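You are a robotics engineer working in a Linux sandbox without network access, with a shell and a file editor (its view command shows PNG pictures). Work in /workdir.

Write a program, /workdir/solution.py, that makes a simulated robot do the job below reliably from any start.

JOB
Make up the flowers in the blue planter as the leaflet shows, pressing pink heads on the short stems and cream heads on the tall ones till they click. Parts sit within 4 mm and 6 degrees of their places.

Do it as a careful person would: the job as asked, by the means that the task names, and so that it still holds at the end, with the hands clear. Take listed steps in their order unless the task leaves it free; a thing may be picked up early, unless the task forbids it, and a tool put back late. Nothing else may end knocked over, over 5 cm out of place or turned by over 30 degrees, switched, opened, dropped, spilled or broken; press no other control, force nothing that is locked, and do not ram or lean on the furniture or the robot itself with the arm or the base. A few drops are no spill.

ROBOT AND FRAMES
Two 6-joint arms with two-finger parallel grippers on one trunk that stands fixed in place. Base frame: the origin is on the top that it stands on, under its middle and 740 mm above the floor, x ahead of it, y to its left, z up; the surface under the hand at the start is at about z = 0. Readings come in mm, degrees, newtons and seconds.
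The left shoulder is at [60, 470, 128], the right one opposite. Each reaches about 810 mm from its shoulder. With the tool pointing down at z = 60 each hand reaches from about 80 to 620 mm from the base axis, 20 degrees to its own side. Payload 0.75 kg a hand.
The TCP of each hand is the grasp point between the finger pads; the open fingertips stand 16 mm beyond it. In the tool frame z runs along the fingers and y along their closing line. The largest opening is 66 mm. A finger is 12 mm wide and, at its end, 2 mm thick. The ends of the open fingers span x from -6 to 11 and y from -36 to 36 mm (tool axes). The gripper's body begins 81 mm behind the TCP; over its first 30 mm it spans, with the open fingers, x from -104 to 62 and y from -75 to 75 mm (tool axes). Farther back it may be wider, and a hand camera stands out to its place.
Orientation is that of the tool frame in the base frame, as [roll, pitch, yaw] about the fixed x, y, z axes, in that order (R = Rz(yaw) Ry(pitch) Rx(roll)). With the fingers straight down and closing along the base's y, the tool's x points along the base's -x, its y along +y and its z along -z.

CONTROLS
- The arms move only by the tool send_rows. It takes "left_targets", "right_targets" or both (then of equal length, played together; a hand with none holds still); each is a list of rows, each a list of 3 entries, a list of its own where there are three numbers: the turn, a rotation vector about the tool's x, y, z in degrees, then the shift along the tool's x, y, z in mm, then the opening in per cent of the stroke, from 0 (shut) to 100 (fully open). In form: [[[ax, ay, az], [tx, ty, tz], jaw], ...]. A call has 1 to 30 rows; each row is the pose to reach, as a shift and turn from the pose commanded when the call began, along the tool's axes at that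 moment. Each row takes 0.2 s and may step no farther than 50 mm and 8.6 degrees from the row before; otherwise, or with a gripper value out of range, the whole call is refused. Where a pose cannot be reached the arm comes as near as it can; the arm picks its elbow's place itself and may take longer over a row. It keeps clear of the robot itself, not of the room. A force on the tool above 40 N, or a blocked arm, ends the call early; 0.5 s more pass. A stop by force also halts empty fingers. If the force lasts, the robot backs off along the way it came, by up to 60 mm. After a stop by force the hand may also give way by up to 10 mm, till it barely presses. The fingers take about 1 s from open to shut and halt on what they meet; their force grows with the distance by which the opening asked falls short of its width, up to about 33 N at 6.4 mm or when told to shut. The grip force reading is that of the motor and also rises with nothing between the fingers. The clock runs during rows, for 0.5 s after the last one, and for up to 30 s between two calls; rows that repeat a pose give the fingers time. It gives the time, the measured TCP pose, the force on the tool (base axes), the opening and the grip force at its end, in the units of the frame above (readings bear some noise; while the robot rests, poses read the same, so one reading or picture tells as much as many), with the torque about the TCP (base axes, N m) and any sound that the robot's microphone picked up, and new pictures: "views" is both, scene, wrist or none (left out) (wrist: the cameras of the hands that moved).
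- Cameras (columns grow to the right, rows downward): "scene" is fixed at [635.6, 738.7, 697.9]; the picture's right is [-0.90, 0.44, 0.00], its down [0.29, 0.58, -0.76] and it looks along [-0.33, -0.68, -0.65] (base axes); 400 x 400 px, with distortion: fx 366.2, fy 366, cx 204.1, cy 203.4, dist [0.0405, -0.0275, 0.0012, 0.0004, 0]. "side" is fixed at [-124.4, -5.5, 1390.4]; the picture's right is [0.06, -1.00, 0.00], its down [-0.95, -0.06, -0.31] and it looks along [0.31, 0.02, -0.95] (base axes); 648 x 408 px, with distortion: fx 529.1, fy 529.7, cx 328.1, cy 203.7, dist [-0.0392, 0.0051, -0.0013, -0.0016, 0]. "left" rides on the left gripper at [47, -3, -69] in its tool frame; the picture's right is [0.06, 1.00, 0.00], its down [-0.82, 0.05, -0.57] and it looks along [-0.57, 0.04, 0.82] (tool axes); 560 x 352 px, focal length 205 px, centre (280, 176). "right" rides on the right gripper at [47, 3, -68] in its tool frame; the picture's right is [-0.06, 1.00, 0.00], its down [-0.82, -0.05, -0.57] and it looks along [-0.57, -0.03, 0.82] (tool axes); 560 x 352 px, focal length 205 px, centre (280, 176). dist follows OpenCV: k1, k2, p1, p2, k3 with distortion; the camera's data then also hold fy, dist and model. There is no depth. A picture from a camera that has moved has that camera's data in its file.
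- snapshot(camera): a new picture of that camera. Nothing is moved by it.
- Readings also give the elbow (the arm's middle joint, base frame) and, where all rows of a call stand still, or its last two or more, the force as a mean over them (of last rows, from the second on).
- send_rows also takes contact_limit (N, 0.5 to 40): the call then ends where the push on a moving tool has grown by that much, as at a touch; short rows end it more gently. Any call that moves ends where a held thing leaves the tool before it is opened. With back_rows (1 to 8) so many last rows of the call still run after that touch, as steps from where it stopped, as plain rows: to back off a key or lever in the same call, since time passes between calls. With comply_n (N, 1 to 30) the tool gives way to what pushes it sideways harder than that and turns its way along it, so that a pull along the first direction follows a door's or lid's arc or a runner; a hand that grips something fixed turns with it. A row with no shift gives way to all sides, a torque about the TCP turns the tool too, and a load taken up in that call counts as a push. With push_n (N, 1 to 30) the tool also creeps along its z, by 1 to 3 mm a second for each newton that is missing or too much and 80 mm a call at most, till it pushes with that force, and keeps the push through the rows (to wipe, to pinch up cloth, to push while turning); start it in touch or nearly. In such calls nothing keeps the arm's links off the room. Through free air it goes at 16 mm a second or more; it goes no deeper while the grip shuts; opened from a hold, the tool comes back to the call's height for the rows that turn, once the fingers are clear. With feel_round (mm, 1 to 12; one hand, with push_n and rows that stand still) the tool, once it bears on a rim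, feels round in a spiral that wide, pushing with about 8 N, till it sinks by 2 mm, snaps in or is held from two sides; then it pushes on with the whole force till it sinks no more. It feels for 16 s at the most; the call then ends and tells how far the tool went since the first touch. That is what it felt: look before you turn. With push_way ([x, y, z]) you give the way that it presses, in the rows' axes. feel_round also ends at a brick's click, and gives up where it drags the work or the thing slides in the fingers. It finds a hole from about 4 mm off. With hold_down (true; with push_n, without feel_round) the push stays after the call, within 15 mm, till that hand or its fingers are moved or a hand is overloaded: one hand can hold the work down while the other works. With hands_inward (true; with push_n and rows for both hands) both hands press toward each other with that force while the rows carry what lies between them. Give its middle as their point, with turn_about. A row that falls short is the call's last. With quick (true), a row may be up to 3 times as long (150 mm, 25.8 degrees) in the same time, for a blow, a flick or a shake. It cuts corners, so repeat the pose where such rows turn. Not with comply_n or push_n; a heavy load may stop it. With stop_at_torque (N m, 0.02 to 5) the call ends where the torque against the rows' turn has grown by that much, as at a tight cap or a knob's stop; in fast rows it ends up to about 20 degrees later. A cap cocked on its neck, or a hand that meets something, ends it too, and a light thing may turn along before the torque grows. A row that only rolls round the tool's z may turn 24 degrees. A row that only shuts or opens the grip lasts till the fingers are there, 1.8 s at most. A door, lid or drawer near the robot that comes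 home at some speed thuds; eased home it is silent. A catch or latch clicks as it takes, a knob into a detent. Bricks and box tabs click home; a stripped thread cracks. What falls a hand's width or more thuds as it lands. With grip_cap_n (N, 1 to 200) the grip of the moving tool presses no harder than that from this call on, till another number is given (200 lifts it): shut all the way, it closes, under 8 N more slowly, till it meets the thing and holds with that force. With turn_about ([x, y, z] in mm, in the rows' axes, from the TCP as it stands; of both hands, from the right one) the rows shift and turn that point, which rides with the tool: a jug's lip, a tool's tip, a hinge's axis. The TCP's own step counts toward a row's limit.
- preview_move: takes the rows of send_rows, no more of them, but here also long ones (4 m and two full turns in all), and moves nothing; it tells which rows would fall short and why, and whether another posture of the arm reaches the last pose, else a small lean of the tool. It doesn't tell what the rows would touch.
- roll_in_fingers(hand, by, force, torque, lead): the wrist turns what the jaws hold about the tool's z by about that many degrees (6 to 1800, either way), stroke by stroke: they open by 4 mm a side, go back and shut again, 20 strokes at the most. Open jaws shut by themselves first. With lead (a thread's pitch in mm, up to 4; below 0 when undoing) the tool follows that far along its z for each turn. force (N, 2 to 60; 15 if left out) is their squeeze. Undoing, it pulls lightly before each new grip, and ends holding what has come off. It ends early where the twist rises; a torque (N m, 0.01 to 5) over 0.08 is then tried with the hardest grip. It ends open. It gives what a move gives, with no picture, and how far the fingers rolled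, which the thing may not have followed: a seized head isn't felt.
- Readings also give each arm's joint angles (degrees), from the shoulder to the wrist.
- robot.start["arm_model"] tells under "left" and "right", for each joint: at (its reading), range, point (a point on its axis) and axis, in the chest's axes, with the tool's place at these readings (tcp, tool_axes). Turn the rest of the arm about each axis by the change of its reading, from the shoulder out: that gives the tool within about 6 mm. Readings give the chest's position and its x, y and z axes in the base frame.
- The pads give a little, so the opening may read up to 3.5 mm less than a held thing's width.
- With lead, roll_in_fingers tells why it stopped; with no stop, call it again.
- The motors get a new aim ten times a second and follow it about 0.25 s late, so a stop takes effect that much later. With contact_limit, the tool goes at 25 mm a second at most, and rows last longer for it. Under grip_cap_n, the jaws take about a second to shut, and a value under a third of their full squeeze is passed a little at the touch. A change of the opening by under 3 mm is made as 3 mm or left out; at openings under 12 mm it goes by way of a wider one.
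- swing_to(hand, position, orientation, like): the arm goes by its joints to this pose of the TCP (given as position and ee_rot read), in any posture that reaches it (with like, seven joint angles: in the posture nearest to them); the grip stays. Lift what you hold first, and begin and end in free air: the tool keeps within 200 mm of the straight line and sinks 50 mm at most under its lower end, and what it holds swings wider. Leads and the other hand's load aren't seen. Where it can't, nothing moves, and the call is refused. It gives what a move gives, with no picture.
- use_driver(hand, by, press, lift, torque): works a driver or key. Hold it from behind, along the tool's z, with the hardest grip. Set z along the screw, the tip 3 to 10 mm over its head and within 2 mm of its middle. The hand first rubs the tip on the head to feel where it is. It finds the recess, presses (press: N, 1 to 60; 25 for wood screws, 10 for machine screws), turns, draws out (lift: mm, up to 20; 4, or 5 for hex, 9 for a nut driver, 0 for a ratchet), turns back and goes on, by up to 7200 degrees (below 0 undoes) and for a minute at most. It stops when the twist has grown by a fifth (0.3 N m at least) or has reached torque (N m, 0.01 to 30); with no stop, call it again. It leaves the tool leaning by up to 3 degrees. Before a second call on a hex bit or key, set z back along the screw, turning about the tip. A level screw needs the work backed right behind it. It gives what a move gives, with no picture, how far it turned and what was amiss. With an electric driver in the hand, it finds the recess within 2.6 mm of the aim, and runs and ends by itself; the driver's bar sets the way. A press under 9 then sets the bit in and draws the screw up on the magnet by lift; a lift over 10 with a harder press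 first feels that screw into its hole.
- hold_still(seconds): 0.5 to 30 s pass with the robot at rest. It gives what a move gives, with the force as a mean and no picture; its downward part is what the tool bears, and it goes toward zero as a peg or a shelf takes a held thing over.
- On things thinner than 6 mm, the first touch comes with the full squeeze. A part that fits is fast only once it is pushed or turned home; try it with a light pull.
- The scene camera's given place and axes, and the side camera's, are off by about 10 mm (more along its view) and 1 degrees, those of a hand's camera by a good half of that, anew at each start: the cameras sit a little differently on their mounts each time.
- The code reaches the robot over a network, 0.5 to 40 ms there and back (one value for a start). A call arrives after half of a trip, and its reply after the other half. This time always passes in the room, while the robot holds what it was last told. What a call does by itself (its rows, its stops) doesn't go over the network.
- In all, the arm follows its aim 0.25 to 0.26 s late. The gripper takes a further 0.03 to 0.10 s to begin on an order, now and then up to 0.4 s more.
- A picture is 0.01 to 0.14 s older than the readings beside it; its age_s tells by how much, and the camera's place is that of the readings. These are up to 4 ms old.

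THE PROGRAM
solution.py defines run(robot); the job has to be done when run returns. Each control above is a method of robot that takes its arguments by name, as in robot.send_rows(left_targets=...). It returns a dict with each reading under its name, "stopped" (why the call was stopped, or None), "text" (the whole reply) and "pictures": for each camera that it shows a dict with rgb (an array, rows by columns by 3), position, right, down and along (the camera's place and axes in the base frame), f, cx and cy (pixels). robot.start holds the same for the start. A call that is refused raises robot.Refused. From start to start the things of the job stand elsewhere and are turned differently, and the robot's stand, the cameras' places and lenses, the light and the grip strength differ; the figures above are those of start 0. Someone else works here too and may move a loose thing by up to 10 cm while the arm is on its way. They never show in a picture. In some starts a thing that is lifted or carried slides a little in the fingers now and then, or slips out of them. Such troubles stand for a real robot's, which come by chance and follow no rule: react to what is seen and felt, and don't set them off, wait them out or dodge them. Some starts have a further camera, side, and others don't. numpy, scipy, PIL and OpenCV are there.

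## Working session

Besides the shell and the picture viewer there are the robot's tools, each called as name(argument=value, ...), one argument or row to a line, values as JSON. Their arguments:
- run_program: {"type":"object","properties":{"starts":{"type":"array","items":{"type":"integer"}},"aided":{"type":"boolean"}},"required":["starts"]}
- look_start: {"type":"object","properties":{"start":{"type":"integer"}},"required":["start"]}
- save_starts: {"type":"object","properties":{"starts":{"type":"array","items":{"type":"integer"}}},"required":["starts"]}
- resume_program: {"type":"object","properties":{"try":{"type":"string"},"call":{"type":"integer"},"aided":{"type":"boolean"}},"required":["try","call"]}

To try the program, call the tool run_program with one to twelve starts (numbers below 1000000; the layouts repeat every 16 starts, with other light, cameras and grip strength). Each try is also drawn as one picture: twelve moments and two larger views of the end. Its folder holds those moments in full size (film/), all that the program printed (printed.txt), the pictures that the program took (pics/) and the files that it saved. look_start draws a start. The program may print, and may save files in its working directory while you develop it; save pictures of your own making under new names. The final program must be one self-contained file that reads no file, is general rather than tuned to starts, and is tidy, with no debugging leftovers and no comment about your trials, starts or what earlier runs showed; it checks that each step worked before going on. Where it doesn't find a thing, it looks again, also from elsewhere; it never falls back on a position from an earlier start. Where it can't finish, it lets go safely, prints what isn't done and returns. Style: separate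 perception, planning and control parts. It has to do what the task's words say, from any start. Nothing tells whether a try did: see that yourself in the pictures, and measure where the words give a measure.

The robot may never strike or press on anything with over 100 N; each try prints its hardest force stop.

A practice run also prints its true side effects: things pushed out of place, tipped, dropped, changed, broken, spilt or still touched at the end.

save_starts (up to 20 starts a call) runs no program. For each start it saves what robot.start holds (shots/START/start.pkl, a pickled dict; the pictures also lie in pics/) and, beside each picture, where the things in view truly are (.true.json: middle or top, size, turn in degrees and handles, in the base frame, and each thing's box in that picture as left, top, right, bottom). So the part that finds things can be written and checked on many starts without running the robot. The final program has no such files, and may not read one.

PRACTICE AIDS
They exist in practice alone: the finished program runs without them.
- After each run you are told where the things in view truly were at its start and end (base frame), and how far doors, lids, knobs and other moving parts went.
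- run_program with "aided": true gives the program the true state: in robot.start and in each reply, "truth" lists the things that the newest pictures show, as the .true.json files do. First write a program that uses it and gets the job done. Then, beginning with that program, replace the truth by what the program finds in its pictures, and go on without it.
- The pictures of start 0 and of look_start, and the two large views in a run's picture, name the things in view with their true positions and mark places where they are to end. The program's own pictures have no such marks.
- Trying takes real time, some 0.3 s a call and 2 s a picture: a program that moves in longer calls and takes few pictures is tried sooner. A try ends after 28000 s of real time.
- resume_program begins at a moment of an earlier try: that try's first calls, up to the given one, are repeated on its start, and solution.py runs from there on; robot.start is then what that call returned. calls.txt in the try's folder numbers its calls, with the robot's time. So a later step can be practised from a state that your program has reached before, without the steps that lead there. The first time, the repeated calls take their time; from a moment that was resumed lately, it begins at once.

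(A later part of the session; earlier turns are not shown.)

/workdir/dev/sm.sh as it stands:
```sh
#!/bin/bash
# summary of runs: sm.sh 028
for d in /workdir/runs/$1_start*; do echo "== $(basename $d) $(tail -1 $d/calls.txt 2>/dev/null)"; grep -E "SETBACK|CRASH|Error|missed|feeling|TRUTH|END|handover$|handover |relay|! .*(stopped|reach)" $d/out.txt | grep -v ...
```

```bash
cd /workdir && bash dev/sm.sh 032 230; for d in runs/032_start*; do echo $d $(grep -c "snap" $d/out.txt); done
```

```text
== 032_start17 1039 1579.5 s snapshot
109 feeling at 0.96 [-0.8  2.5  1. ]
113    ! send_rows {'stopped': 'stopped in row 3 (left hand): it sank and bears again, or is held from two sides; the commanded pose is now the measured one', 'the left tool went since the first touch': [-0.6, -1.8, -11.6]}
239 HOLD sprig right 5.5 handover 
306 SETBACK the sprig has slipped in the fingers
1038 END t=1578 cpu=117 mb=450
1039 TRUTH block:1,0,0 sprig:2,0,0 sprig:1,0,0 sprig:2,0,0 sprig:2,0,0 short:1,0,0 short:3,0,2 short:1,0,0 tall:2,0,0 tall:3,0,1 tall:3,0,1 tall:3,0,1 pink:1,2,0 pink:1,1,0 pink:5,1,2!!
== 032_start24 1111 1653.2 s snapshot
598 SETBACK the pink head missed its stem
788 feeling at -0.48 [-1.2 -3.2 -0.5]
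795 SETBACK the tall stem did not go into its hole
935    ! send_rows {'stopped': 'stopped in row 2 (left hand): the force on the tool passed its limit at 41 N (the readings are from after the stop); the commanded pose is now the measured one'}
1110 END t=1651 cpu=113 mb=459
1111 TRUTH block:1,0,0 sprig:1,0,0 sprig:0,0,0 sprig:1,0,0 sprig:1,0,0 short:1,0,0 short:1,0,0 short:1,0,0 tall:2,0,2 tall:2,0,0 tall:1,0,0 tall:1,0,1 pink:1,1,0 pink:1,2,0 pink:1,1,0
== 032_start25 1069 1722.1 s snapshot
111 feeling at 1.78 [-0.5  0.7  1.8]
115    ! send_rows {'stopped': 'stopped in row 3 (left hand): it sank and bears again, or is held from two sides; the commanded pose is now the measured one', 'the left tool went since the first touch': [-0.2, -1.0, -5.1]}
344 SETBACK the short stem has slipped in the fingers
398    ! send_rows {'left hand out of reach, approached as far as the arm can': "row 21 (row 21: the arm can't take that pose from this posture; short by 25.0 mm and 3.0 degrees)"}
579    ! send_rows {'stopped': 'stopped in row 2 (left hand): the force on the tool passed its limit at 43 N (the readings are from after the stop); the commanded pose is now the measured one', 'heard': 'snap'}
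606    ! send_rows {'right hand out of reach, approached as far as the arm can': "row 22 (row 22: the arm can't take that pose from this posture; short by 3.0 mm and 5.0 degrees)"}
954 SETBACK the cream head missed its stem
1068 END t=1720 cpu=124 mb=442
1069 TRUTH block:1,0,0 sprig:1,0,0 sprig:1,0,0 sprig:2,0,2 sprig:2,0,0 short:1,0,0 short:1,0,0 short:2,0,1 tall:1,0,2 tall:3,0,2 tall:3,0,2 tall:1,0,0 pink:1,1,0 pink:3,1,1 pink:1,1,0
== 032_start26 1076 1647.3 s snapshot
115 feeling at 0.84 [-0.3  1.6  0.8]
119    ! send_rows {'stopped': 'stopped in row 3 (left hand): it sank and bears again, or is held from two sides; the commanded pose is now the measured one', 'the left tool went since the first touch': [-0.3, -5.2, -31.5]}
899 SETBACK the cream head missed its stem
1075 END t=1645 cpu=122 mb=455
1076 TRUTH block:1,0,0 sprig:1,0,0 sprig:2,0,0 sprig:2,0,0 sprig:1,0,0 short:1,0,0 short:1,0,0 short:1,0,0 tall:2,0,1 tall:1,0,0 tall:1,0,1 tall:1,0,1 pink:1,1,0 pink:1,2,0 pink:1,1,0
== 032_start27 1118 1820.4 s snapshot
257 HOLD sprig right 5.4 handover 
448 SETBACK the pink head is not where it was
589 HOLD pink head left 6.8 handover 
634 SETBACK the pink head missed its stem
682 SETBACK the pink head missed its stem
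1117 END t=1819 cpu=136 mb=454
1118 TRUTH block:1,0,0 sprig:2,0,1 sprig:2,0,1 sprig:2,0,1 sprig:2,0,1 short:1,0,0 short:1,0,0 short:3,0,1 tall:3,0,1 tall:3,0,1 tall:3,0,1 tall:3,0,2 pink:5,1,1!! pink:2,2,0 pink:1,1,0
== 032_start28 1213 1952.0 s snapshot
92 HOLD sprig left 6.3  relay
141 feeling at 0.53 [-0.01 -0.51  0.53]
145    ! send_rows {'stopped': 'stopped in row 3 (right hand): it sank and bears again, or is held from two sides; the commanded pose is now the measured one', 'the right tool went since the first touch': [1.2, -3.0, -32.0]}
167 HOLD pink head left 5.6  relay
421 feeling at -0.16 [-1.  -2.5 -0.2]
425    ! send_rows {'stopped': 'stopped in row 3 (right hand): it sank and bears again, or is held from two sides; the commanded pose is now the measured one', 'the right tool went since the first touch': [-2.5, 1.1, -50.3]}
645 SETBACK the pink head missed its stem
681 SETBACK the pink head missed its stem
780 SETBACK the tall stem has slipped in the fingers
787 SETBACK the tall stem has slipped in the fingers
834 SETBACK the tall stem has slipped in the fingers
841 SETBACK the tall stem has slipped in the fingers
910 feeling at -0.88 [-0.31  0.22 -0.88]
1097 SETBACK the cream head lies otherwise than it seemed
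1107 SETBACK the cream head is not where it was
1140 HOLD cream head left 5.5 handover 
1166    ! send_rows {'left hand out of reach, approached as far as the arm can': "row 10 (row 10: the arm can't take that pose from this posture; short by 7.0 mm and 2.0 degrees)"}
1212 END t=1950 cpu=154 mb=441
1213 TRUTH block:1,0,0 sprig:1,0,0 sprig:1,0,0 sprig:1,0,0 sprig:1,0,0 short:1,0,1 short:1,0,0 short:1,0,0 tall:2,0,1 tall:1,0,1 tall:0,0,0 tall:1,0,1 pink:3,1,1 pink:1,1,0 pink:1,1,0
runs/032_start17 7
runs/032_start24 7
runs/032_start25 7
runs/032_start26 7
runs/032_start27 7
runs/032_start28 7
```

View /workdir/runs/032_start28/film.png

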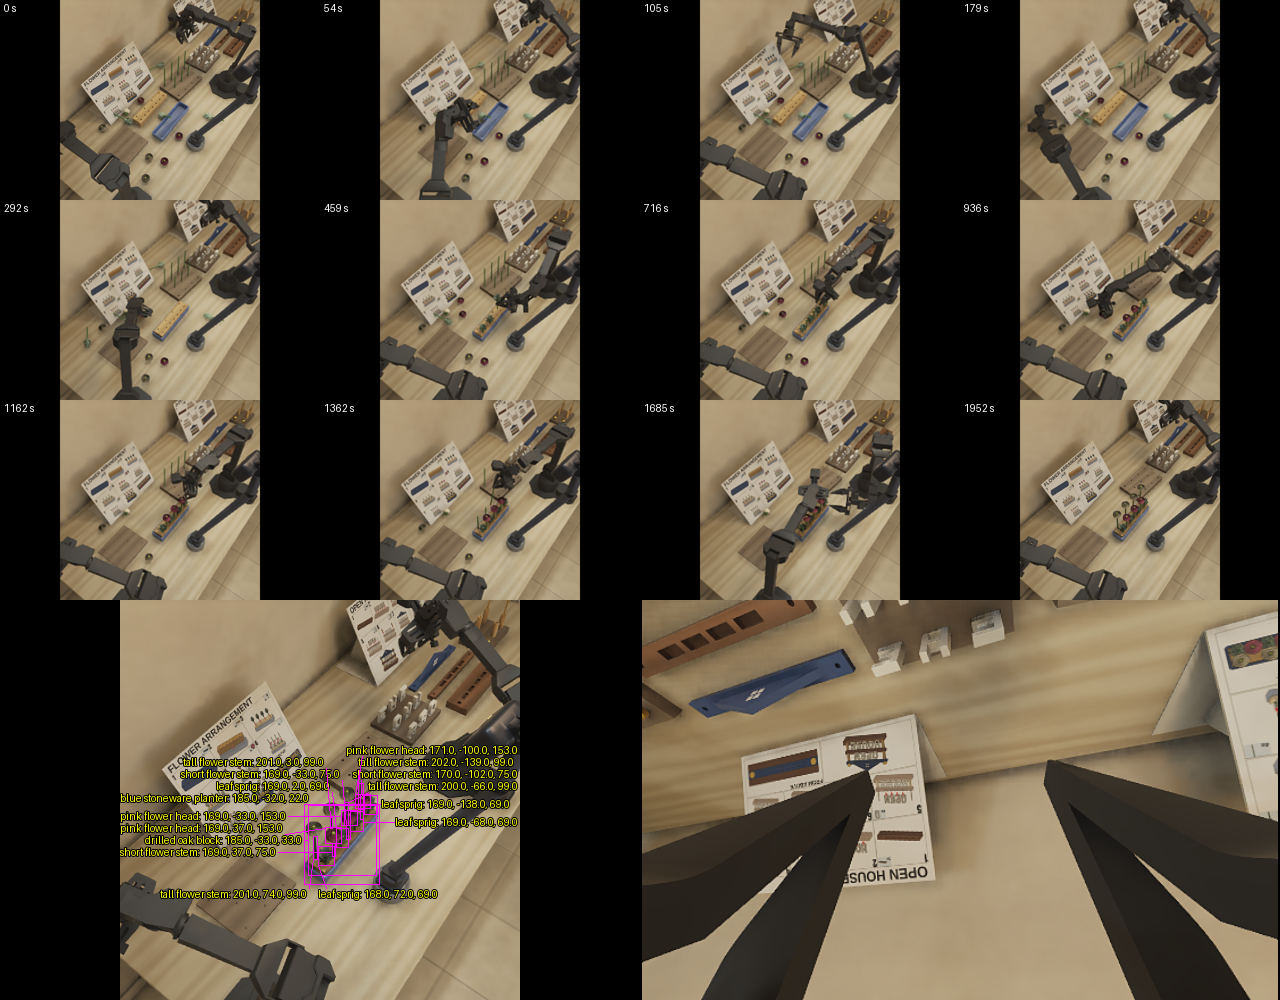

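```bash
cd /workdir && cat src/j_skills.py
```

```text
from i_rig import *
# ======================================================================================
# Control: handling the parts
# ======================================================================================

ROD_DEPTH, TRIES_PER_GRIP = 25.0, 4
# By family of parts: the ranges and slopes from which to watch one go in, and the spots to be seen round its seat.
WATCH = {'block': ((250, 300, 380, 480), (22, 32, 42), np.array([[x, 0, 5] for x in (-130, -60, 60, 130)])),
         'head': ((135, 165, 210, 280, 380), (10, 2, 20, 32), np.outer([-6, 0, 6, 14], UP)),
         **dict.fromkeys(('sprig', 'stem'), ((165, 200, 260, 340, 450), (33, 24, 45), np.outer([1, 12, 30, 55], UP)))}
# How well (mm) the seat has to be measured before a part is led in.
AIM_WITHIN = {'block': 1.3, 'sprig': 1.2, 'stem': 1.2, 'head': 0.7}


def backed(tool, by):
    return shifted(tool, -by * tool[:3, 2])


def has_slipped(held, grip):
    """Whether a held part sits so differently from a planned grip that the plan no longer holds."""
    slide = carry(inverse(held.frame), GRIP_POINT) - carry(grip.tool, GRIP_POINT)
    return abs(slide[2]) > 6 or held.axis @ grip.tool[2, :3] < np.cos(10 * DEG)


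class Place:
    """Where a part belongs: on a base, at a seat given in the base's frame, sunk in by a depth."""

    def __init__(self, kind, base, seat, depth):
        self.kind, self.base, self.seat, self.depth = kind, base, np.array(seat, float), depth

    @property
    def frame(self):
        return self.base.frame @ pose(self.seat - self.depth * UP)

    def goal(self):
        """A rod is let go part way in, and slides home by itself; the block had better not be turned round."""
        early = self.depth - ROD_DEPTH if self.base.kind == 'block' else 0
        return Goal(shifted(self.frame, early * UP) @ spins_for(self.kind), True,
                    np.array([0, 4]) if self.kind == 'block' else 0)

    def holds(self, part):
        """Whether a part is believed to be in this place."""
        return part.kind == self.kind and part.axis[2] > 0.99 and norm(part.at(0) - self.frame[:3, 3]) < 6

    def settle(self, part):
        """Takes it that a part is in this place."""
        part.frame = laid_level(self.frame, pose(self.frame[:3, 3], part.frame[:3, :3]))
        part.fitted = True
        return part


class Skills:
    """Picks parts up, hands them over, puts them down and fits them; a step that fails raises a setback."""

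    def __init__(self, rig):
        self.rig = rig

    @property
    def room(self):
        return self.rig.room

    @contextlib.contextmanager
    def way_out(self, arm, opening, tool=None):
        """After a setback at close quarters, a hand that holds nothing opens and goes back to a pose."""
        tool = arm.tool if tool is None else tool
        try:
            yield
        except Setback:
            if not arm.held:
                arm.grip(opening)
                arm.go_straight(tool, 8)
            raise

    def confirm(self, arm, thing, reach):
        """Refines where a loose thing is, by the camera of the hand that goes for it; a setback if it isn't there."""
        fit = refit_thing(thing, arm.look(), reach, self.rig.screens([thing]))
        log('confirm', thing.kind, round(fit.agreement, 2), len(fit.hits), fit.moved[:3], fit.moved[3:] / DEG)  # dev
        show('confirm', *[(view, fit.frame, fit) for view in fit.views])  # dev
        if fit.agreement < LEAST_AGREEMENT:
            raise Setback(f'the {thing.kind} is not where it was', thing.middle)
        thing.frame = fit.frame
        thing.settled()

    @staticmethod
    def close_on(arm, thing, grasp, where=None):
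        """Moves in the last bit and shuts the fingers."""
        arm.creep(np.zeros(3), grasp[:3, 3], grasp[:3, 2])
        if (grasp[:3, 3] - arm.tool[:3, 3]) @ grasp[:3, 2] > 4:
            raise Setback(f'the fingers did not get round the {thing.kind}', where)
        part = inverse(arm.tool) @ thing.frame
        arm.grip(0)
        log('closed', arm.opening, arm.link.reply[arm.hand + '_finger_force'], between_pads(thing.kind, part)[:3, 3], between_pads(thing.kind, part)[:3, 2])  # dev
        if not is_held_width(thing.kind, arm.opening):
            raise Setback(f'the fingers did not shut on the {thing.kind}', where)
        arm.held, arm.tries_left = Thing(thing.kind, between_pads(thing.kind, part)), TRIES_PER_GRIP

    def pick(self, thing, motion):
        rig, arm = self.rig, self.rig.arms[motion.hand]
        rig.park(rig.other(arm))
        rig.move(arm, motion.postures[0])
        self.confirm(arm, thing, 7)
        arm.grip(motion.opening)
        with self.way_out(arm, motion.opening):
            for back in (30, 9):
                motion = rig.planner.adjusted_pick(thing, motion)
                grasp = arm.model.tool(motion.postures[AT_PART])
                if motion.cost > WORST_COST or pose_gap(grasp, arm.tool)[1] > 35 * DEG:
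                    raise Setback(f'the {thing.kind} lies otherwise than it seemed')
                rig.slide(arm, backed(grasp, back), 8)
                self.confirm(arm, thing, 4)
            self.close_on(arm, thing, grasp, thing.middle)
            self.room.things.remove(thing)
            lifted = arm.go_straight(shifted(arm.tool, PICK_WAY[-1][1] * UP), 8)
            rig.check_hold(arm)
            if not lifted:
                self.let_go(arm)
                raise Setback(f'the {thing.kind} could not be lifted', thing.middle)

    def let_go(self, arm):
        """Opens the fingers; gives the part as it was let go."""
        part, arm.held = Thing(arm.held.kind, arm.tool @ arm.held.frame), None
        arm.grip(OPENING[family(part.kind)][1])
        self.room.things.append(part)
        return part

    @staticmethod
    def draw_back(arm):
        arm.go_straight(backed(arm.tool, PLACE_WAY[-1][0]), 8)

    def hand_over(self, give, take):
        rig = self.rig
        giver, taker = rig.arms[give.hand], rig.arms[take.hand]
        rig.park(taker)
        rig.move(giver, give.postures[-1])
        taker.grip(take.opening)
        rig.move(taker, take.postures[0])
        seen = Thing(giver.held.kind, giver.held.frame)
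        with self.way_out(taker, take.opening):
            for back in (30, 9):
                view = taker.look()
                rig.check_hold(giver)
                fit = find_held(seen, giver.hand, view, rig.screens((), [giver]), False)
                if fit is None:
                    raise Setback(f'the {seen.kind} is not to be seen in the fingers')
                log('handover', round(fit.agreement, 2), len(fit.hits), fit.moved[:3], fit.moved[3:] / DEG)  # dev
                show('handover', (view, giver.tool @ fit.frame, fit))  # dev
                seen.frame, giver.held.frame = fit.frame, between_pads(seen.kind, fit.frame)
                if has_slipped(giver.held, give.grip):
                    raise Setback(f'the {seen.kind} has slipped in the fingers')
                part = Thing(seen.kind, giver.tool @ fit.frame)
                grasps = part.frame @ spins_for(part.kind, 2) @ take.grip.tool
                grasp = min(grasps, key=lambda tool: pose_gap(tool, taker.tool)[1])
                rig.slide(taker, backed(grasp, back), 8)
            self.close_on(taker, part, grasp)
        giver.held = None
        giver.grip(give.opening)
        giver.go_straight(backed(giver.tool, HANDOVER_WAY[0][0]), 8)
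        rig.check_hold(taker)
        rig.park(giver)

    def put_down(self, motion):
        """Sets the held part down on the table; gives the part."""
        rig, arm = self.rig, self.rig.arms[motion.hand]
        rig.park(rig.other(arm))
        rig.move(arm, motion.postures[0])
        down = arm.model.tool(motion.postures[AT_PART])
        with self.way_out(arm, motion.opening):
            rig.slide(arm, shifted(down, 12 * UP), 8)
        arm.creep(np.zeros(3), down[:3, 3] - 2 * UP, -UP, 2.0, 4.0)
        part = self.let_go(arm).settled()
        self.draw_back(arm)
        return part

    def lower_and_release(self, arm):
        """Lets the held part down where the hand is, for want of a better way to be rid of it."""
        start, (centres, radii) = arm.tool, arm.model.balls(arm.q, arm.opening, arm.load)
        arm.go_straight(shifted(start, -(centres[:, 2] - radii - 4).min() * UP), 5, contact_limit=15)
        self.let_go(arm)
        arm.go_straight(start, 8)

    def fit(self, place, motion):
        """Brings the held part to its place and fits it there; gives the part."""
        rig, arm = self.rig, self.rig.arms[motion.hand]
        watcher = rig.other(arm)
        rig.park(watcher)
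        rig.move(arm, motion.postures[0])
        level, home = arm.tool[2, 3], True
        try:
            gauge = self.line_up(arm, watcher, place, motion.grip)
            if place.kind == 'block':
                self.seat_block(arm, place, gauge)
            elif 'head' in place.kind:
                home = self.press_head(arm, watcher, place, gauge)
            else:
                self.insert_rod(arm, gauge)
        except Setback:
            if arm.held:
                arm.go_straight(shifted(arm.tool, max(level - arm.tool[2, 3], 0) * UP), 6)
            else:
                arm.grip(motion.opening)
                self.draw_back(arm)
            raise
        part = place.settle(self.let_go(arm))
        part.home = home
        self.draw_back(arm)
        return part

    def measure(self, arm, watcher, place, gauge):
        """Takes a picture into the gauge; gives which of 'part' and 'base' it failed to show."""
        view, screens = watcher.look(), self.rig.screens([place.base], [arm])
        self.rig.check_hold(arm)
        part = find_held(gauge.part, arm.hand, view, screens + gauge.base.solids(), True)
        held = Thing(place.kind, arm.tool @ (part or gauge.part).frame)
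        base = find_base(gauge.base, place.seat, view, screens + held.solids())
        log('gauge', *[fit and (round(fit.agreement, 2), len(fit.hits), round(fit.end_seen(end), 2)) for fit, end in ((part, 0), (base, place.seat[2]))])  # dev
        show('gauge', (view, held.frame, part or Fit(SHAPES[place.kind], held.frame, [], [1] * 6)), (view, (base or gauge.base).frame, base or Fit(SHAPES[place.base.kind], held.frame, [], [1] * 6)))  # dev
        if part and base:
            gauge.add(view.eye, part, base)
            arm.held.frame = between_pads(place.kind, part.frame)
        return [name for name, fit in (('part', part), ('base', base)) if not fit]

    def line_up(self, arm, watcher, place, grip):
        """Brings the part's foot just above its seat, watched from two sides by the other hand's camera."""
        rig, gauge, unseen = self.rig, Gauge(arm.held, place.base, place.seat), []
        ranges, slopes, spots = WATCH[family(place.kind)]
        seat, spots = carry(place.base.frame, place.seat), carry(place.base.frame, place.seat + spots)
        green = [solid for thing in self.room.things if thing is not place.base
                 and family(thing.kind) in ('sprig', 'stem') for solid in thing.solids()]
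        sight = Sight(spots, ranges, slopes, [place.base], green * (place.kind != 'block'))
        if place.kind == 'block':
            sight.used.append(carry(place.base.frame, 300 * EX))
        for _ in range(5):
            first = gauge.last is None
            sight.points = np.vstack([spots] + [carry(arm.tool, arm.held.at(5))] * first)
            if not rig.turn_to(watcher, sight):
                break
            eye, missing = carry(watcher.tool, watcher.model.mount[:3, 3]), self.measure(arm, watcher, place, gauge)
            if missing:
                unseen += missing
                sight.useless.append(eye)
                if first and unseen.count('base') > 1:
                    break
                continue
            sight.used = [eye] + sight.used * (not first)
            if has_slipped(arm.held, grip):
                raise Setback(f'the {place.kind} has slipped in the fingers')
            if first:
                rig.slide(arm, gauge.over_seat(arm.tool, 24), 8)
                rig.slide(arm, gauge.over_seat(arm.tool, 14), 5)
                if 'head' in place.kind:
                    self.measure(arm, watcher, place, gauge)
            elif gauge.spread < AIM_WITHIN[family(place.kind)]:
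                break
        if gauge.last is None and 'base' in unseen:
            raise Setback(f'the {place.base.kind} is not where it was', seat)
        if gauge.spread > 2 * AIM_WITHIN[family(place.kind)]:
            raise Setback(f'the {place.kind} and its place cannot be seen well')
        drift = (carry(gauge.base.frame, place.seat) - seat) * [0.4, 0.4, 0]
        self.room.move_arrangement(place.base, shifted(place.base.frame, drift))
        rig.slide(arm, gauge.over_seat(arm.tool, 10), 4)
        return gauge

    def find_opening(self, arm, gauge, depth, resistance):
        """Lowers the foot so far into its seat; where it lands on the rim, feels round for the opening."""
        arm.creep(gauge.foot, gauge.goal + 2.5 * UP, -UP, 2.5)
        arm.creep(gauge.foot, gauge.goal - depth * UP, -UP, 1.5, resistance)
        if gauge.depth(arm.tool) < depth - 2:
            log('feeling at', gauge.depth(arm.tool), gauge.goal - carry(arm.tool, gauge.foot))  # dev
            above = gauge.goal + (1.5 - gauge.depth(arm.tool)) * UP
            arm.relax()
            self.rig.slide(arm, shifted(arm.tool, above + 3 * UP - carry(arm.tool, gauge.foot)), 2)
            arm.creep(gauge.foot, above, -UP, 1.5, resistance)
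            arm.push_down(5, feel_round=5)
        self.rig.check_hold(arm)

    def sink(self, arm, gauge, depth):
        """Lowers a part that has entered its seat straight down to a depth; gives by how much it falls short."""
        to_go = depth - gauge.depth(arm.tool)
        if to_go < -4:
            self.rig.slide(arm, shifted(arm.tool, -to_go * UP), 5)
        elif gauge.depth(arm.tool) > 3.5:
            arm.creep(gauge.foot, carry(arm.tool, gauge.foot) - to_go * UP, -UP, 4.5, 8.0)
        log('depth', gauge.depth(arm.tool))  # dev
        self.rig.check_hold(arm)
        return depth - gauge.depth(arm.tool)

    def seat_block(self, arm, place, gauge):
        """If one end catches on the rim, the block swivels; it is then drawn lengthwise till that end drops in."""
        self.find_opening(arm, gauge, 8, 6.0)
        short = self.sink(arm, gauge, place.depth + 3)
        for way in (gauge.base.frame[:3, 0], -gauge.base.frame[:3, 0]):
            if 7 < short < place.depth - 5:
                arm.relax()
                self.rig.slide(arm, shifted(arm.tool, 7 * UP), 3)
                arm.creep(gauge.foot, gauge.goal + 9 * way - gauge.depth(arm.tool) * UP, way)
                short = self.sink(arm, gauge, place.depth + 3)
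        if short > 7:
            raise Setback('the block did not go into the planter')
        self.room.move_arrangement(place.base, shifted(place.base.frame, gauge.aside(arm.tool) * 0.7))

    def insert_rod(self, arm, gauge):
        self.find_opening(arm, gauge, 5, 4.0)
        if self.sink(arm, gauge, ROD_DEPTH) > 6:
            raise Setback(f'the {arm.held.kind} did not go into its hole')

    def press(self, arm, gauge, least):
        """Presses the head ever harder; true at its click. Gives up if it is held up above the least depth."""
        link, free = self.rig.link, arm.force[2]
        clicks = link.clicks
        arm.creep(gauge.foot, gauge.goal - 2.5 * UP, -UP, 1.2, 4.0, 0.75)
        for _ in range(18):
            log('      press', round(arm.force[2] - free, 1), round(gauge.depth(arm.tool), 1))  # dev
            if link.clicks > clicks or arm.force[2] - free > 9 and gauge.depth(arm.tool) < least:
                break
            if not arm.lean(-(4 if arm.force[2] < 34 else 14) * UP):
                break
        return link.clicks > clicks

    def press_head(self, arm, watcher, place, gauge):
        """Presses the head onto its stem; true if it clicked, false if it is on but did not."""
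        arm.creep(gauge.foot, gauge.goal + 4.5 * UP, -UP, 2.0)
        self.measure(arm, watcher, place, gauge)
        clicked = self.press(arm, gauge, 1.6)
        if not clicked:
            before = gauge.depth(arm.tool)
            arm.relax()
            if gauge.depth(arm.tool) > before + 1.5:
                clicked = self.press(arm, gauge, 1.6)
        if not clicked:
            arm.relax()
            self.rig.slide(arm, shifted(arm.tool, (gauge.depth(arm.tool) + 14) * UP), 4)
            # Unless the stem's tip shows in its place again, the stem has come up with the head.
            if self.measure(arm, watcher, place, gauge) == ['base']:
                clicked = self.press(arm, gauge, -np.inf)
        entered = clicked or gauge.depth(arm.tool) > 3
        arm.relax()
        if not entered:
            self.rig.check_hold(arm)
            raise Setback(f'the {place.kind} missed its stem')
        return clicked

    def check_fitted(self, part, watcher):
        """Looks whether a part sits in its place, from a second side if the first doesn't bear that out."""
        rig = self.rig
        screens = rig.screens([part], [rig.other(watcher)])
        view = watcher.look()
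        verdicts = [shows_part(view, part, screens)]
        spot = part.at(min(60, LENGTH[part.kind] / 2 + 15))
        sight = Sight(spot[None], (200, 260, 340, 450), (30, 15, 45), [part])
        sight.useless.append(view.eye)
        if not verdicts[0] and rig.turn_to(watcher, sight):
            verdicts.append(shows_part(watcher.look(), part, screens))
        return any(verdicts) or False not in verdicts
```

```bash
cd /workdir && cat src/k_job.py src/i_rig.py
```

```text
from j_skills import *
# ======================================================================================
# The job, in the leaflet's order
# ======================================================================================

STEPS = [(kind, hole) for kind, holes in (
    ('block', [None]), ('sprig', [0, 2, 4, 6]), ('short stem', [1, 3, 5]), ('pink head', [1, 3, 5]),
    ('tall stem', [7, 8, 9, 10]), ('cream head', [7, 8, 9, 10])) for hole in holes]
MOST_SETBACKS, MOST_SETBACKS_IN_ALL = 10, 70
# Setbacks, and what pictures without the expected content may cause in the numerical work.
FAULTS = (Setback, ArithmeticError, LookupError, ValueError, cv2.error)
SEARCH_SPOTS = np.array([[x, y, 0] for x in (230, 500) for y in (0, 270, -270, 540)], float)


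class Missing(Setback):
    """A part that is needed is not known to be anywhere."""

    def __init__(self, kind):
        super().__init__(f'no loose {kind} is in sight')
        self.kind = kind


class Job:
    def __init__(self, robot):
        self.rig = Rig(robot)
        self.skills = Skills(self.rig)
        self.done, self.within_reach, self.searched_in_vain, self.setbacks = {}, set(), [], 0

    def loose(self, kind):
        return [thing for thing in self.rig.room.of_kind(kind) if not thing.fitted]

    def place_of(self, kind, hole, done):
        """Where a part belongs; None if what it goes into or onto is not among the steps done."""
        if kind == 'block':
            if not self.loose('planter'):
                raise Missing('planter')
            planter = self.loose('planter')[0]
            for block in self.loose('block'):
                planter.frame = laid_level(planter.frame, pose(planter.at(0), block.frame[:3, :3]))
            return Place(kind, planter, PLANTER_RIM * UP, PLANTER_RIM - PLANTER_FLOOR)
        if 'head' in kind:
            stem = done.get(('short stem' if kind == 'pink head' else 'tall stem', hole))
            return stem and Place(kind, stem, LENGTH[stem.kind] * UP, PEG_LENGTH)
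        block = done.get(('block', None))
        return block and Place(kind, block, HOLES[hole] + BLOCK_SIZE[2] * UP, BLOCK_SIZE[2])

    def in_the_way(self, place):
        """Loose parts that lie in or on the planter, or on the block that is to go into it."""
        boxes = [Solid(box.frame @ pose(LENGTH[box.kind] * UP), [*size[:2] / 2, 14]) for box, size in
                 [(place.base, PLANTER_SIZE - 6)] + [(block, BLOCK_SIZE - 6) for block in self.loose('block')]]
        boxes += [Solid(place.base.frame @ pose(25 * UP), BLOCK_SIZE / 2)]
        return [thing for thing in self.rig.room.things if thing.kind not in ('planter', 'block')
                and (clearance(boxes, thing.balls()[:, :3], 30) - thing.balls()[:, 3]).min() < 0]

    def hemmed_in(self):
        """Loose parts that would be much harder to take in their turn, when more stands in the planter."""
        planner, planned, hemmed = self.rig.planner, dict(self.done), []
        for kind, steps in itertools.groupby(STEPS, lambda step: step[0]):
            for step in steps:
                planned[step] = planned.get(step) or Thing(kind, self.place_of(*step, planned).frame)
            gone = [thing for earlier, _ in planned for thing in self.loose(earlier)]
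            added = [part for part in planned.values() if part and not part.fitted]
            for thing in self.loose(kind):
                if thing not in self.within_reach:
                    later = planner.pick_cost(thing, gone, added)
                    if later > GOOD_COST / 2 and later > planner.pick_cost(thing) + 3:
                        hemmed.append(thing)
                    else:
                        self.within_reach.add(thing)
        return hemmed

    def choose(self, things, goal):
        """The thing that gets to the goal best, and how."""
        planner, options = self.rig.planner, []
        picks = {thing: planner.all_picks(thing) for thing in things}
        for plan in [planner.transfer] * bool(goal) + [planner.best_transfer]:
            options += [(thing, plan(thing, goal, picks[thing])) for thing in things if picks[thing]]
            options = [option for option in options if option[1]]
            if any(transfer.cost < GOOD_COST + 3 for _, transfer in options):
                break
        return min(options, key=lambda option: option[1].cost, default=(None, None))

    @contextlib.contextmanager
    def trying(self, *motions):
        """Has the motions shunned from now on if they end in a setback."""
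        try:
            yield
        except Setback:
            self.rig.planner.shun(*motions)
            raise

    def fetch(self, place):
        """Picks up a part for a place, or first one that has to be moved to a spare place."""
        urgent = self.in_the_way(place) if place.kind == 'block' else self.hemmed_in()
        things = [thing for thing in urgent if thing.kind != place.kind] or urgent or self.loose(place.kind)
        if not things:
            raise Missing(place.kind)
        thing, transfer = self.choose(things, place.goal() if things[0].kind == place.kind else None)
        self.within_reach.update(things if thing is None else [thing])
        if thing is None:
            thing = things[self.rig.chance.integers(len(things))]
            raise Setback(f'no way to take a {thing.kind} was found', thing.middle)
        log('PICK', thing.kind, thing.middle.round(), transfer.pick.hand, round(transfer.pick.cost, 1), round(transfer.cost, 1), 'handover' * bool(transfer.handover), 'relay' * (not transfer.goal.fitted))  # dev
        with self.trying(transfer.pick):
            self.skills.pick(thing, transfer.pick)

    def bring(self, arm, place):
        """Takes the held part a step toward a place; gives it once fitted.

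        It goes to the table instead if it isn't for that place, or if it had better be gripped anew.
        """
        held, skills = arm.held, self.skills
        holding = Motion(arm.hand, Grip(held.kind, inverse(held.frame)), arm.opening, None, 0.0)
        goal = place.goal() if place and held.kind == place.kind and arm.tries_left > 0 else None
        arm.tries_left -= 1
        transfer = self.rig.planner.best_transfer(held, goal, [holding])
        if transfer is None:
            raise Setback(f'no way to go on with the {held.kind} was found')
        log('HOLD', held.kind, arm.hand, round(transfer.cost, 1), 'handover' * bool(transfer.handover), 'relay' * (not transfer.goal.fitted))  # dev
        with self.trying(*transfer.handover or [transfer.place]):
            if transfer.handover:
                skills.hand_over(*transfer.handover)
                return None
            if not transfer.goal.fitted:
                self.within_reach.add(skills.put_down(transfer.place))
                return None
            part = skills.fit(place, transfer.place)
        with contextlib.suppress(Setback):
            part.fitted = skills.check_fitted(part, self.rig.other(arm))
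        if not part.fitted:
            self.rig.room.things.remove(part)
            raise Setback(f'the {part.kind} is not to be seen in its place', part.middle)
        return part

    def advance(self, place):
        """Takes the next step toward filling a place; gives the part once it is fitted."""
        for thing in self.loose(place.kind):
            if place.holds(thing) and 'head' not in place.kind:
                return place.settle(thing)
        return self.bring(self.rig.holder, place) if self.rig.holder else self.fetch(place)

    def search(self, kind):
        """Looks for a part, first over all of the table, then from nearer by, spot by spot; false if in vain."""
        if self.searched_in_vain.count(kind) < 2:
            self.rig.survey()
            for spot in SEARCH_SPOTS:
                if not self.loose(kind):
                    self.rig.look_around(spot)
            self.searched_in_vain += [kind] * (not self.loose(kind))
        return bool(self.loose(kind))

    def recover(self, setback):
        """Looks again at where a setback happened; false if there is no use in going on."""
        rig = self.rig
        for arm in rig.arms.values():
            if not arm.held and arm.opening < 15:
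                arm.grip(25)
        if isinstance(setback, Missing):
            return self.search(setback.kind)
        if setback.where is not None and not rig.look_around(setback.where):
            rig.survey()
        return True

    def fill(self, kind, hole):
        """Fits one part, trying again after setbacks; gives the part, or None if it has to give up."""
        self.rig.planner.shunned.clear()
        most, trouble = min(self.setbacks + MOST_SETBACKS, MOST_SETBACKS_IN_ALL), None
        for _ in range(4 * MOST_SETBACKS):
            if self.setbacks >= most:
                break
            try:
                setback, trouble = trouble, None
                if setback and not self.recover(setback):
                    break
                place = self.place_of(kind, hole, self.done)
                part = place and self.advance(place)
                if part or not place:
                    return part
            except FAULTS as fault:
                print(f'{kind}: {fault}')
                log('SETBACK', fault if isinstance(fault, Setback) else 'CRASH ' + __import__('traceback').format_exc())  # dev
                self.setbacks, trouble = self.setbacks + 1, fault if isinstance(fault, Setback) else None
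        return None

    def fill_all(self):
        for step in STEPS:
            if not self.done.get(step):
                log('STEP', *step, job=self)  # dev
                self.done[step] = self.fill(*step)

    def clear_hands(self):
        """Puts down what is still held, and parks both arms."""
        rig = self.rig
        for _ in range(4):
            if rig.holder:
                with contextlib.suppress(*FAULTS):
                    self.bring(rig.holder, None)
        if rig.holder:
            with contextlib.suppress(Setback):
                self.skills.lower_and_release(rig.holder)
        for arm in 2 * list(rig.arms.values()):
            with contextlib.suppress(Setback):
                rig.park(arm)

    def inspect(self):
        """Looks at the arrangement from several sides, and forgets the parts that are seen not to be in it."""
        rig, block = self.rig, self.done.get(('block', None))
        if not block:
            return
        points = carry(block.frame, [[x, 0, z] for x in (-105, 105) for z in (60, 190)])
        views = rig.views_of(Sight(points, (330, 400, 480), (35, 25, 45), rig.room.arrangement()), 3)
        lost = []
        for step, part in self.done.items():
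            verdicts = [shows_part(view, part, rig.screens([part])) for view in views if part]
            if not any(verdicts) and verdicts.count(False) > 1:
                lost.append(step)
        log('INSPECT', lost)  # dev
        for step in lost:
            print(f'{step[0]}: it is no longer to be seen in its place')
            rig.room.things.remove(self.done.pop(step))
        if lost:
            rig.look_around(block.middle, 200)

    def report(self):
        """Prints what isn't done."""
        faults = []
        for kind, hole in STEPS:
            part, name = self.done.get((kind, hole)), kind if hole is None else f'{kind} at hole {hole + 1}'
            if not part or not part.home:
                faults.append(f'{name} ({"pressed on, but no click was heard" if part else "not fitted"})')
        print('Not done: ' + ', '.join(faults) if faults else 'The arrangement is made up.')

    def run(self):
        try:
            if self.rig.planner is None:
                self.rig.first_survey()
            self.fill_all()
            self.clear_hands()
            log('STEP', 'inspect', job=self)  # dev
            self.inspect()
            self.fill_all()
        except FAULTS as fault:
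            print(f'Giving up: {fault}')
            log('CRASH', __import__('traceback').format_exc())  # dev
        if self.rig.planner:
            self.clear_hands()
        self.report()


def run(robot):
    Job(robot).run()
from h_arm import *
# ======================================================================================
# Control: both arms in the room, and looking about with their cameras
# ======================================================================================

# Postures (of the left arm) from which the cameras see all of the table, high above anything on it.
SURVEY = np.array([
    [-33, -39, 112, 15, 78, 120], [-68, -16, 92, 25, 77, 121], [-69, 3, 71, 41, 101, 97], [-32, 14, 58, -24, 87, 78],
    [4, 7, 60, 2, 97, 81], [14, -25, 97, 3, 101, 124], [35, -40, 113, -35, 89, 15], [15, -26, 109, -45, 100, -69],
    [46, -24, 108, -47, 92, -111], [98, -23, 108, -43, 101, -85], [65, -16, 102, -40, 76, -107],
    [36, -2, 86, -37, 79, -91], [-22, 25, 51, -50, 99, -78], [-23, 9, 74, -44, 82, -123],
    [-57, -24, 105, -39, 70, -106], [-96, -29, 100, 22, 94, -93], [-112, -34, 111, 40, 92, -70]]) * DEG
RAISE = np.array([0, -14, 4, 0, 0, 0]) * DEG


class Rig:
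    """Both arms, and what is known of the room."""

    def __init__(self, robot):
        self.link = Link(robot)
        self.arms = {hand: Arm(self.link, hand) for hand in SIDE}
        self.room = self.planner = None
        self.chance = np.random.default_rng(0)

    @property
    def holder(self):
        return next((arm for arm in self.arms.values() if arm.held), None)

    def other(self, arm):
        return self.arms[OTHER[arm.hand]]

    def check_hold(self, arm):
        """Raises a setback if the arm has lost what it held, or has come to hold it by a wrong spot."""
        if arm.held and not is_held_width(arm.held.kind, arm.opening):
            arm.grip(0)
            if arm.opening < EMPTY_WIDTH:
                lost, arm.held = Thing(arm.held.kind, arm.tool @ arm.held.frame), None
                raise Setback(f'the {lost.kind} is not in the fingers', lost.middle)
            if arm.tries_left >= 0:
                arm.tries_left = -1
                raise Setback(f'the {arm.held.kind} has slipped in the fingers')

    def expect(self, arm, done, text):
        self.check_hold(arm)
        if not done:
            raise Setback(f'the {arm.hand} arm was held up {text}')

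    def route(self, arm, goal):
        """The corners of a free way to a posture, if need be through the parked one; None if there is none."""
        upright = arm.held.axis if arm.held and arm.held.kind == 'block' else None
        space = self.planner.space(arm.hand, (), self.other(arm).solids())
        way = functools.partial(space.route, opening=arm.opening, load=arm.load, upright=upright)
        corners, parked = way(arm.q, goal), mirrored(arm.hand, PARK)
        if corners is None and not np.allclose(goal, parked):
            onward = way(parked, goal)
            out = onward and way(arm.q, parked)
            corners = out and out + onward
        return corners

    def move(self, arm, goal, corners=None):
        """Takes an arm to a posture by a free way; it goes on where a row merely falls short."""
        for tries_left in (2, 1, 0):
            if np.abs(arm.q - goal).max() < 1.5 * DEG:
                return
            corners = corners or self.route(arm, goal)
            if corners is None:
                raise Setback(f'the {arm.hand} arm has no free way')
            log('move', arm.hand, (np.array(corners) / DEG).round().astype(int).tolist())  # dev
            done, corners = arm.travel(corners, 0.6 if arm.held else 0.85), None
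            log('   off', (arm.q - goal) / DEG)  # dev
            self.expect(arm, done or tries_left and not self.link.reply['stopped'], 'on its way')
            if done:
                return

    def slide(self, arm, tool, step=12.0):
        """Takes the tool to a pose on a straight line."""
        self.expect(arm, arm.go_straight(tool, step), 'on a straight move')

    def park(self, arm):
        self.move(arm, mirrored(arm.hand, PARK))

    def screens(self, skip=(), arms=()):
        """What may hide something from a camera."""
        return (self.room.TRUNK + [solid for thing in self.room.things if thing not in skip for solid in thing.solids()]
                + [solid for arm in arms for solid in arm.model.solids(arm.q, arm.opening)])

    def turn_to(self, arm, sight):
        """Brings a free hand to where its camera has this sight; false if there is no such place."""
        other = self.other(arm)
        screens = self.screens(sight.skip, [other]) + self.room.sheets
        for posture in self.planner.viewpoints(arm.hand, sight, screens, other.solids(), arm.q):
            corners = self.route(arm, posture)
            if corners:
                if arm.opening < FULL_OPENING - 4:
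                    arm.grip(FULL_OPENING)
                self.move(arm, posture, corners)
                log('viewpoint', arm.hand, (carry(arm.tool, arm.model.mount[:3, 3]) - sight.points.mean(0)).round())  # dev
                return True
        return False

    def sweep(self, jitter):
        """Pictures from all the survey postures, each moved at random by about so many degrees."""
        views = []
        for arm in self.arms.values():
            if not arm.held:
                arm.grip(FULL_OPENING)
                for posture in SURVEY:
                    change = self.chance.normal(size=6) * jitter * DEG * [1, 0, 0, 1, 1, 2]
                    self.expect(arm, arm.travel([mirrored(arm.hand, posture + change)]), 'while looking about')
                    views.append(arm.look())
                self.expect(arm, arm.travel([mirrored(arm.hand, PARK)]), 'while looking about')
        return views

    def first_survey(self):
        """Calibrates the arms by the pictures of a sweep, and finds the room and the parts in them."""
        for arm in self.arms.values():
            self.expect(arm, arm.travel([arm.q + RAISE]), 'while rising')
        for arm in self.arms.values():
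            self.expect(arm, arm.travel([mirrored(arm.hand, PARK)]), 'while rising')
        views = self.sweep(0)
        if not Calibration(list(self.link.models.values()), views).fit():
            views += self.sweep(3)
            if not Calibration(list(self.link.models.values()), views).fit():
                raise Setback('the cameras could not be calibrated')
        for hand, model in self.link.models.items():
            model.table_colour = measure_table_colour([view for view in views if view.hand == hand])
        self.room = Room(views)
        self.room.take_in(views, WORK_LOW, WORK_HIGH)
        self.level_on_table(views)
        self.room.mark_out()
        self.planner = Planner(self.link.models, self.room)

    def level_on_table(self, views):
        """Makes the table the level zero, going by the block, whose height is known."""
        for block in self.room.of_kind('block'):
            height = fit_thing(block, views, 3).frame[2, 3]
            log('table at', height)  # dev
            if block.axis[2] > 0.999 and abs(height) < 8:
                for model in self.link.models.values():
                    model.footing = shifted(model.footing, -height * UP)
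                for thing in self.room.things:
                    thing.frame = shifted(thing.frame, -height * UP)
                    thing.settled()

    def take_in(self, views, low, high):
        self.room.take_in(views, low, high, [arm.held.kind for arm in self.arms.values() if arm.held])
        self.room.mark_out()

    def survey(self):
        """Looks over all of the table again."""
        for arm in self.arms.values():
            self.park(arm)
        self.take_in(self.sweep(3), WORK_LOW, WORK_HIGH)

    def views_of(self, sight, most):
        """Pictures from several sides, taken by the free hands, the nearer one first."""
        views, target, slopes = [], sight.points.mean(0), np.array(sight.slopes)
        for arm in self.arms.values():
            self.park(arm)
        for arm in sorted(self.arms.values(), key=lambda arm: norm(shoulder(arm.hand) - target)):
            for change in (0, -20, 15, -10)[:most // 2 + 1]:
                sight.slopes = slopes + change
                if not arm.held and len(views) < most and self.turn_to(arm, sight):
                    views.append(arm.look())
                    sight.used.append(views[-1].eye)
            self.park(arm)
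        return views

    def look_around(self, point, radius=150.0):
        """Looks from several sides at what lies round a point; false if there are too few places to do so from."""
        centre, reach = np.r_[point[:2], 30], np.array([radius, radius, 1e3])
        points = centre + np.vstack([0 * UP, radius / 2 * heading(np.arange(4) * np.pi / 2)])
        views = self.views_of(Sight(points, (270, 330, 400, 480), (60, 48, 72)), 6)
        if len(views) >= 3:
            self.take_in(views, np.maximum(centre - reach, WORK_LOW), np.minimum(centre + reach, WORK_HIGH))
        log('found', [(t.kind, t.middle.round(), t.axis.round(2)) for t in self.room.things if norm(t.middle - centre) < radius * 1.4 and not t.fitted])  # dev
        return len(views) >= 3
```

```bash
cd /workdir && awk '$1>=84 && $1<=128' runs/032_start17/out.txt | cut -c1-190 | grep -v "move \|off " | head -60; echo; awk '$1>=765 && $1<=860' runs/032_start28/out.txt | cut -c1-190 | grep -v "move \|off " | head -70
```

```text
85 confirm block 0.81 330 [-0.1 -0.2 -1.3] [-0.1  -0.    0.05]
85       creep [-0.6 -0.9 -9.7] [ 1.6 -0.3  2.1]
86       creep [ 0.6 -0.4 -5.5] [-0.4  0.9  1.2]
87       creep [ 0.1  0.1 -2. ] [ 2.3 -1.2  1.5]
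88       creep [0.07 0.19 0.06] [ 1.4 -1.   1.9]
89 closed 57.8 33 [-8.6  0.  54.4] [ 0.26 -0.   -0.97]
90 HOLD block left 1.3  
92 viewpoint right [ 152. -150.  134.]
93 gauge [0.65 153 0.81] [0.91 44 0.92]
93    goal [229.4 122.2  41.5] change [ 1.5  0.2 -1.7] sd 3.9 tilt [ 1.3 -1.7]
97 viewpoint right [-115. -200.   96.]
98 gauge [0.69 191 0.69] [0.93 28 0.85]
98    goal [229.6 122.1  41.2] change [ 0.11 -0.16 -0.27] sd 1.26 tilt [-1.  1.]
100       creep [ 2.4 -2.9 -4.4] [-1.5  0.7 -2.3]
101       creep [ 2.4 -3.4 -1.8] [-2.6  2.5 -3.5]
102       creep [ 1.3 -1.6 -1.1] [-2.6  3.8 -4.8]
103       creep [ 1.2 -1.6  0.3] [-2.9  3.6 -2.9]
103       creep [  1.2  -1.6 -10.2] [-2.9  3.6 -2.9]
104       creep [ 0.7 -1.  -9.1] [-2.2  4.3 -4. ]
105       creep [ 0.1 -0.  -8.4] [-2.7  4.6 -3.7]
106       creep [-0.8  1.1 -7.6] [-1.6  2.9 -3.1]
107       creep [-1.   1.6 -7.6] [-1.4  2.1 -0.9]
108       creep [-1.3  2.6 -7.7] [-1.1  0.5 -1.1]
109       creep [-0.8  2.5 -7. ] [ 0.7 -0.6  6.8]
109 feeling at 0.96 [-0.8  2.5  1. ]
112       creep [ 0.9 -3.1  2.1] [ 1.  -4.6 -1.7]
113    ! send_rows {'stopped': 'stopped in row 3 (left hand): it sank and bears again, or is held from two sides; the commanded pose is now the measured one', 'the left tool went since the f
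115       creep [ -0.   -0.1 -18.6] [ 1.8 -3.9  3. ]
116       creep [  0.   -0.  -18.6] [-0.6  4.6 14.7]
117       creep [  0.1   0.3 -18.4] [-2.7  8.  18.7]
117 depth 18.6
120       creep [ 1.3 -9.5 -0.3] [-1.1 -0.1 -4.8]
121       creep [-0.  -9.4 -1.3] [-1.9  2.5 -5.1]
122       creep [-0.3 -7.7 -2.7] [-4.5  5.1 -4.8]
123       creep [-0.3 -6.1 -1.4] [-4.   8.8 -2.3]
124       creep [-0.9 -5.2 -0.5] [-3.1  6.7 -3.6]
125       creep [-1.6 -4.3  0.7] [-3.9  9.3 -3.1]
126       creep [-1.7 -2.2  1. ] [-1.7  9.4 -1.5]
127       creep [-1.3  0.5  1. ] [-0.6  8.9 -2.4]
127       creep [  0.    0.  -20.3] [-0.6  8.9 -2.4]
128       creep [ -0.1   2.2 -18.5] [-0.8  7.4 -1.3]

765 confirm tall stem 1 132 [ 0.49 -0.07  0.51] [ 0.34 -0.12 -0.  ]
768 confirm tall stem 0.99 175 [-0.82  0.61  0.25] [-0.13 -0.01  0.  ]
770 confirm tall stem 0.99 216 [ 0.08 -0.02  0.31] [ 0.74 -0.42  0.  ]
770       creep [ 5.9  1.8 -5.4] [-0.2  0.5  2.1]
771       creep [ 4.8  1.3 -2.6] [-0.5 -0.7  1. ]
772       creep [ 3.5  1.5 -0.6] [-1.5 -0.3 -0.3]
773       creep [2.3 1.  2.6] [-3.9 -0.6 -0.6]
774 closed 5.6 33 [ 86.6  -0.  135.9] [-0.54  0.   -0.84]
775 HOLD tall stem right 0.4  
778 viewpoint left [ 55. 102. 121.]
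779 gauge [0.87 168 0.94] [0.91 124 0.96]
779    goal [203.8   4.6  56.4] change [-0.9  3.6 -3. ] sd 5.25 tilt [3.4 6.4]
780 SETBACK the tall stem has slipped in the fingers
780 HOLD tall stem right 0.5  
783 viewpoint left [ 54. 103. 123.]
784 gauge None [0.88 116 0.93]
785 viewpoint left [134.  37.  96.]
786 gauge [0.93 145 0.82] [0.69 198 0.65]
786    goal [211.4  -4.3  50.3] change [ 6.7 -5.3 -9.1] sd 6.54 tilt [-5.4 -5. ]
787 SETBACK the tall stem has slipped in the fingers
787 HOLD tall stem right 0.5  
790 viewpoint left [ 71. 125. 149.]
791 gauge [0.95 114 0.93] [0.92 75 0.94]
791    goal [203.7   4.5  56.8] change [-1.   3.4 -2.6] sd 5.17 tilt [-0.9  1.3]
794 viewpoint left [-47. 181. 187.]
795 gauge [0.94 106 0.88] [0.9 96 0.94]
795    goal [203.5   4.1  56.2] change [-0.25 -0.35 -0.6 ] sd 1.13 tilt [0.  0.2]
796       creep [-0.3 -0.5 -9.3] [1.9 4.3 1.8]
797       creep [-0.1 -0.3 -5.7] [2.2 5.  1. ]
798       creep [-0.  -0.2 -1.1] [2.2 5.6 2.1]
799       creep [-0.4 -0.8 -1.2] [2.1 5.  1.6]
800       creep [-0.25  0.17  0.83] [3.1 5.4 1.7]
800       creep [-0.2  0.2 -6.7] [3.1 5.4 1.7]
801       creep [ 0.2  1.  -4.4] [3.  5.2 0.9]
802       creep [ 0.   0.6 -4.3] [1.3 5.  1.7]
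803       creep [-0.2  0.4 -3.9] [1.9 4.6 1.2]
804       creep [-0.2  0.3 -3. ] [2.1 2.9 2.4]
805       creep [-0.6  0.  -2. ] [2.8 2.6 2.8]
806       creep [-0.7 -0.1 -1.6] [2.6 3.3 1.8]
807       creep [-0.81 -0.24  1.  ] [2.  3.2 1.9]
807       creep [  0.   0. -19.] [2.  3.2 1.9]
808       creep [  0.6   0.2 -15.1] [2.  3.5 0.6]
809       creep [  0.1  -0.1 -12.8] [1.9 2.2 2.6]
810       creep [ 0.  -0.2 -9. ] [1.6 2.3 1.4]
811       creep [ 0.2 -0.1 -5.1] [1.6 2.8 0.9]
812       creep [ 0.3 -0.  -2. ] [0.8 2.7 1.2]
813       creep [ 0.25 -0.11  0.11] [1.7 3.2 0.5]
813 depth 25.11
816 shows tall stem 0.97 90 [-0.2  0.6 -1.5]
816 STEP tall stem 9 t=1305 cpu=104 mb=441
816 PICK tall stem [ 369. -283.   95.] right 0 0.3  
819 confirm tall stem 0.99 134 [ 0.03 -0.04  0.34] [ 0.07 -0.02  0.  ]
822 confirm tall stem 0.99 175 [-0.11 -0.03  0.37] [ 0.34 -0.11  0.  ]
824 confirm tall stem 0.99 214 [-0.4  -0.62  0.28] [ 0.41 -0.19 -0.  ]
824       creep [ 5.5  2.3 -6.6] [0.2 0.8 2.6]
825       creep [ 3.7  1.4 -4.1] [-0.4  1.   1.5]
826       creep [ 1.9  1.1 -1.3] [-0.4  0.9  1.3]
827       creep [0.74 0.6  0.73] [-1.2 -0.4  2.1]
828 closed 5.6 32.8 [ 92.1   0.  134.5] [-0.56 -0.   -0.83]
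829 HOLD tall stem right 0.3  
832 viewpoint left [ 53. 103. 122.]
833 gauge [0.9 177 0.94] [0.98 141 0.98]
833    goal [205.1 -67.7  58.8] change [ 0.09  0.67 -0.68] sd 5.23 tilt [2.8 4.9]
834 SETBACK the tall stem has slipped in the fingers
834 HOLD tall stem right 0.3  
837 viewpoint left [ 56. 103. 122.]
838 gauge None [0.94 135 0.93]
839 viewpoint left [133.  37.  95.]
840 gauge [0.95 144 0.52] [0.86 190 0.86]
840    goal [211.8 -74.2  51.2] change [ 6.8 -5.9 -8.3] sd 6.59 tilt [-1.8 -3.1]
```

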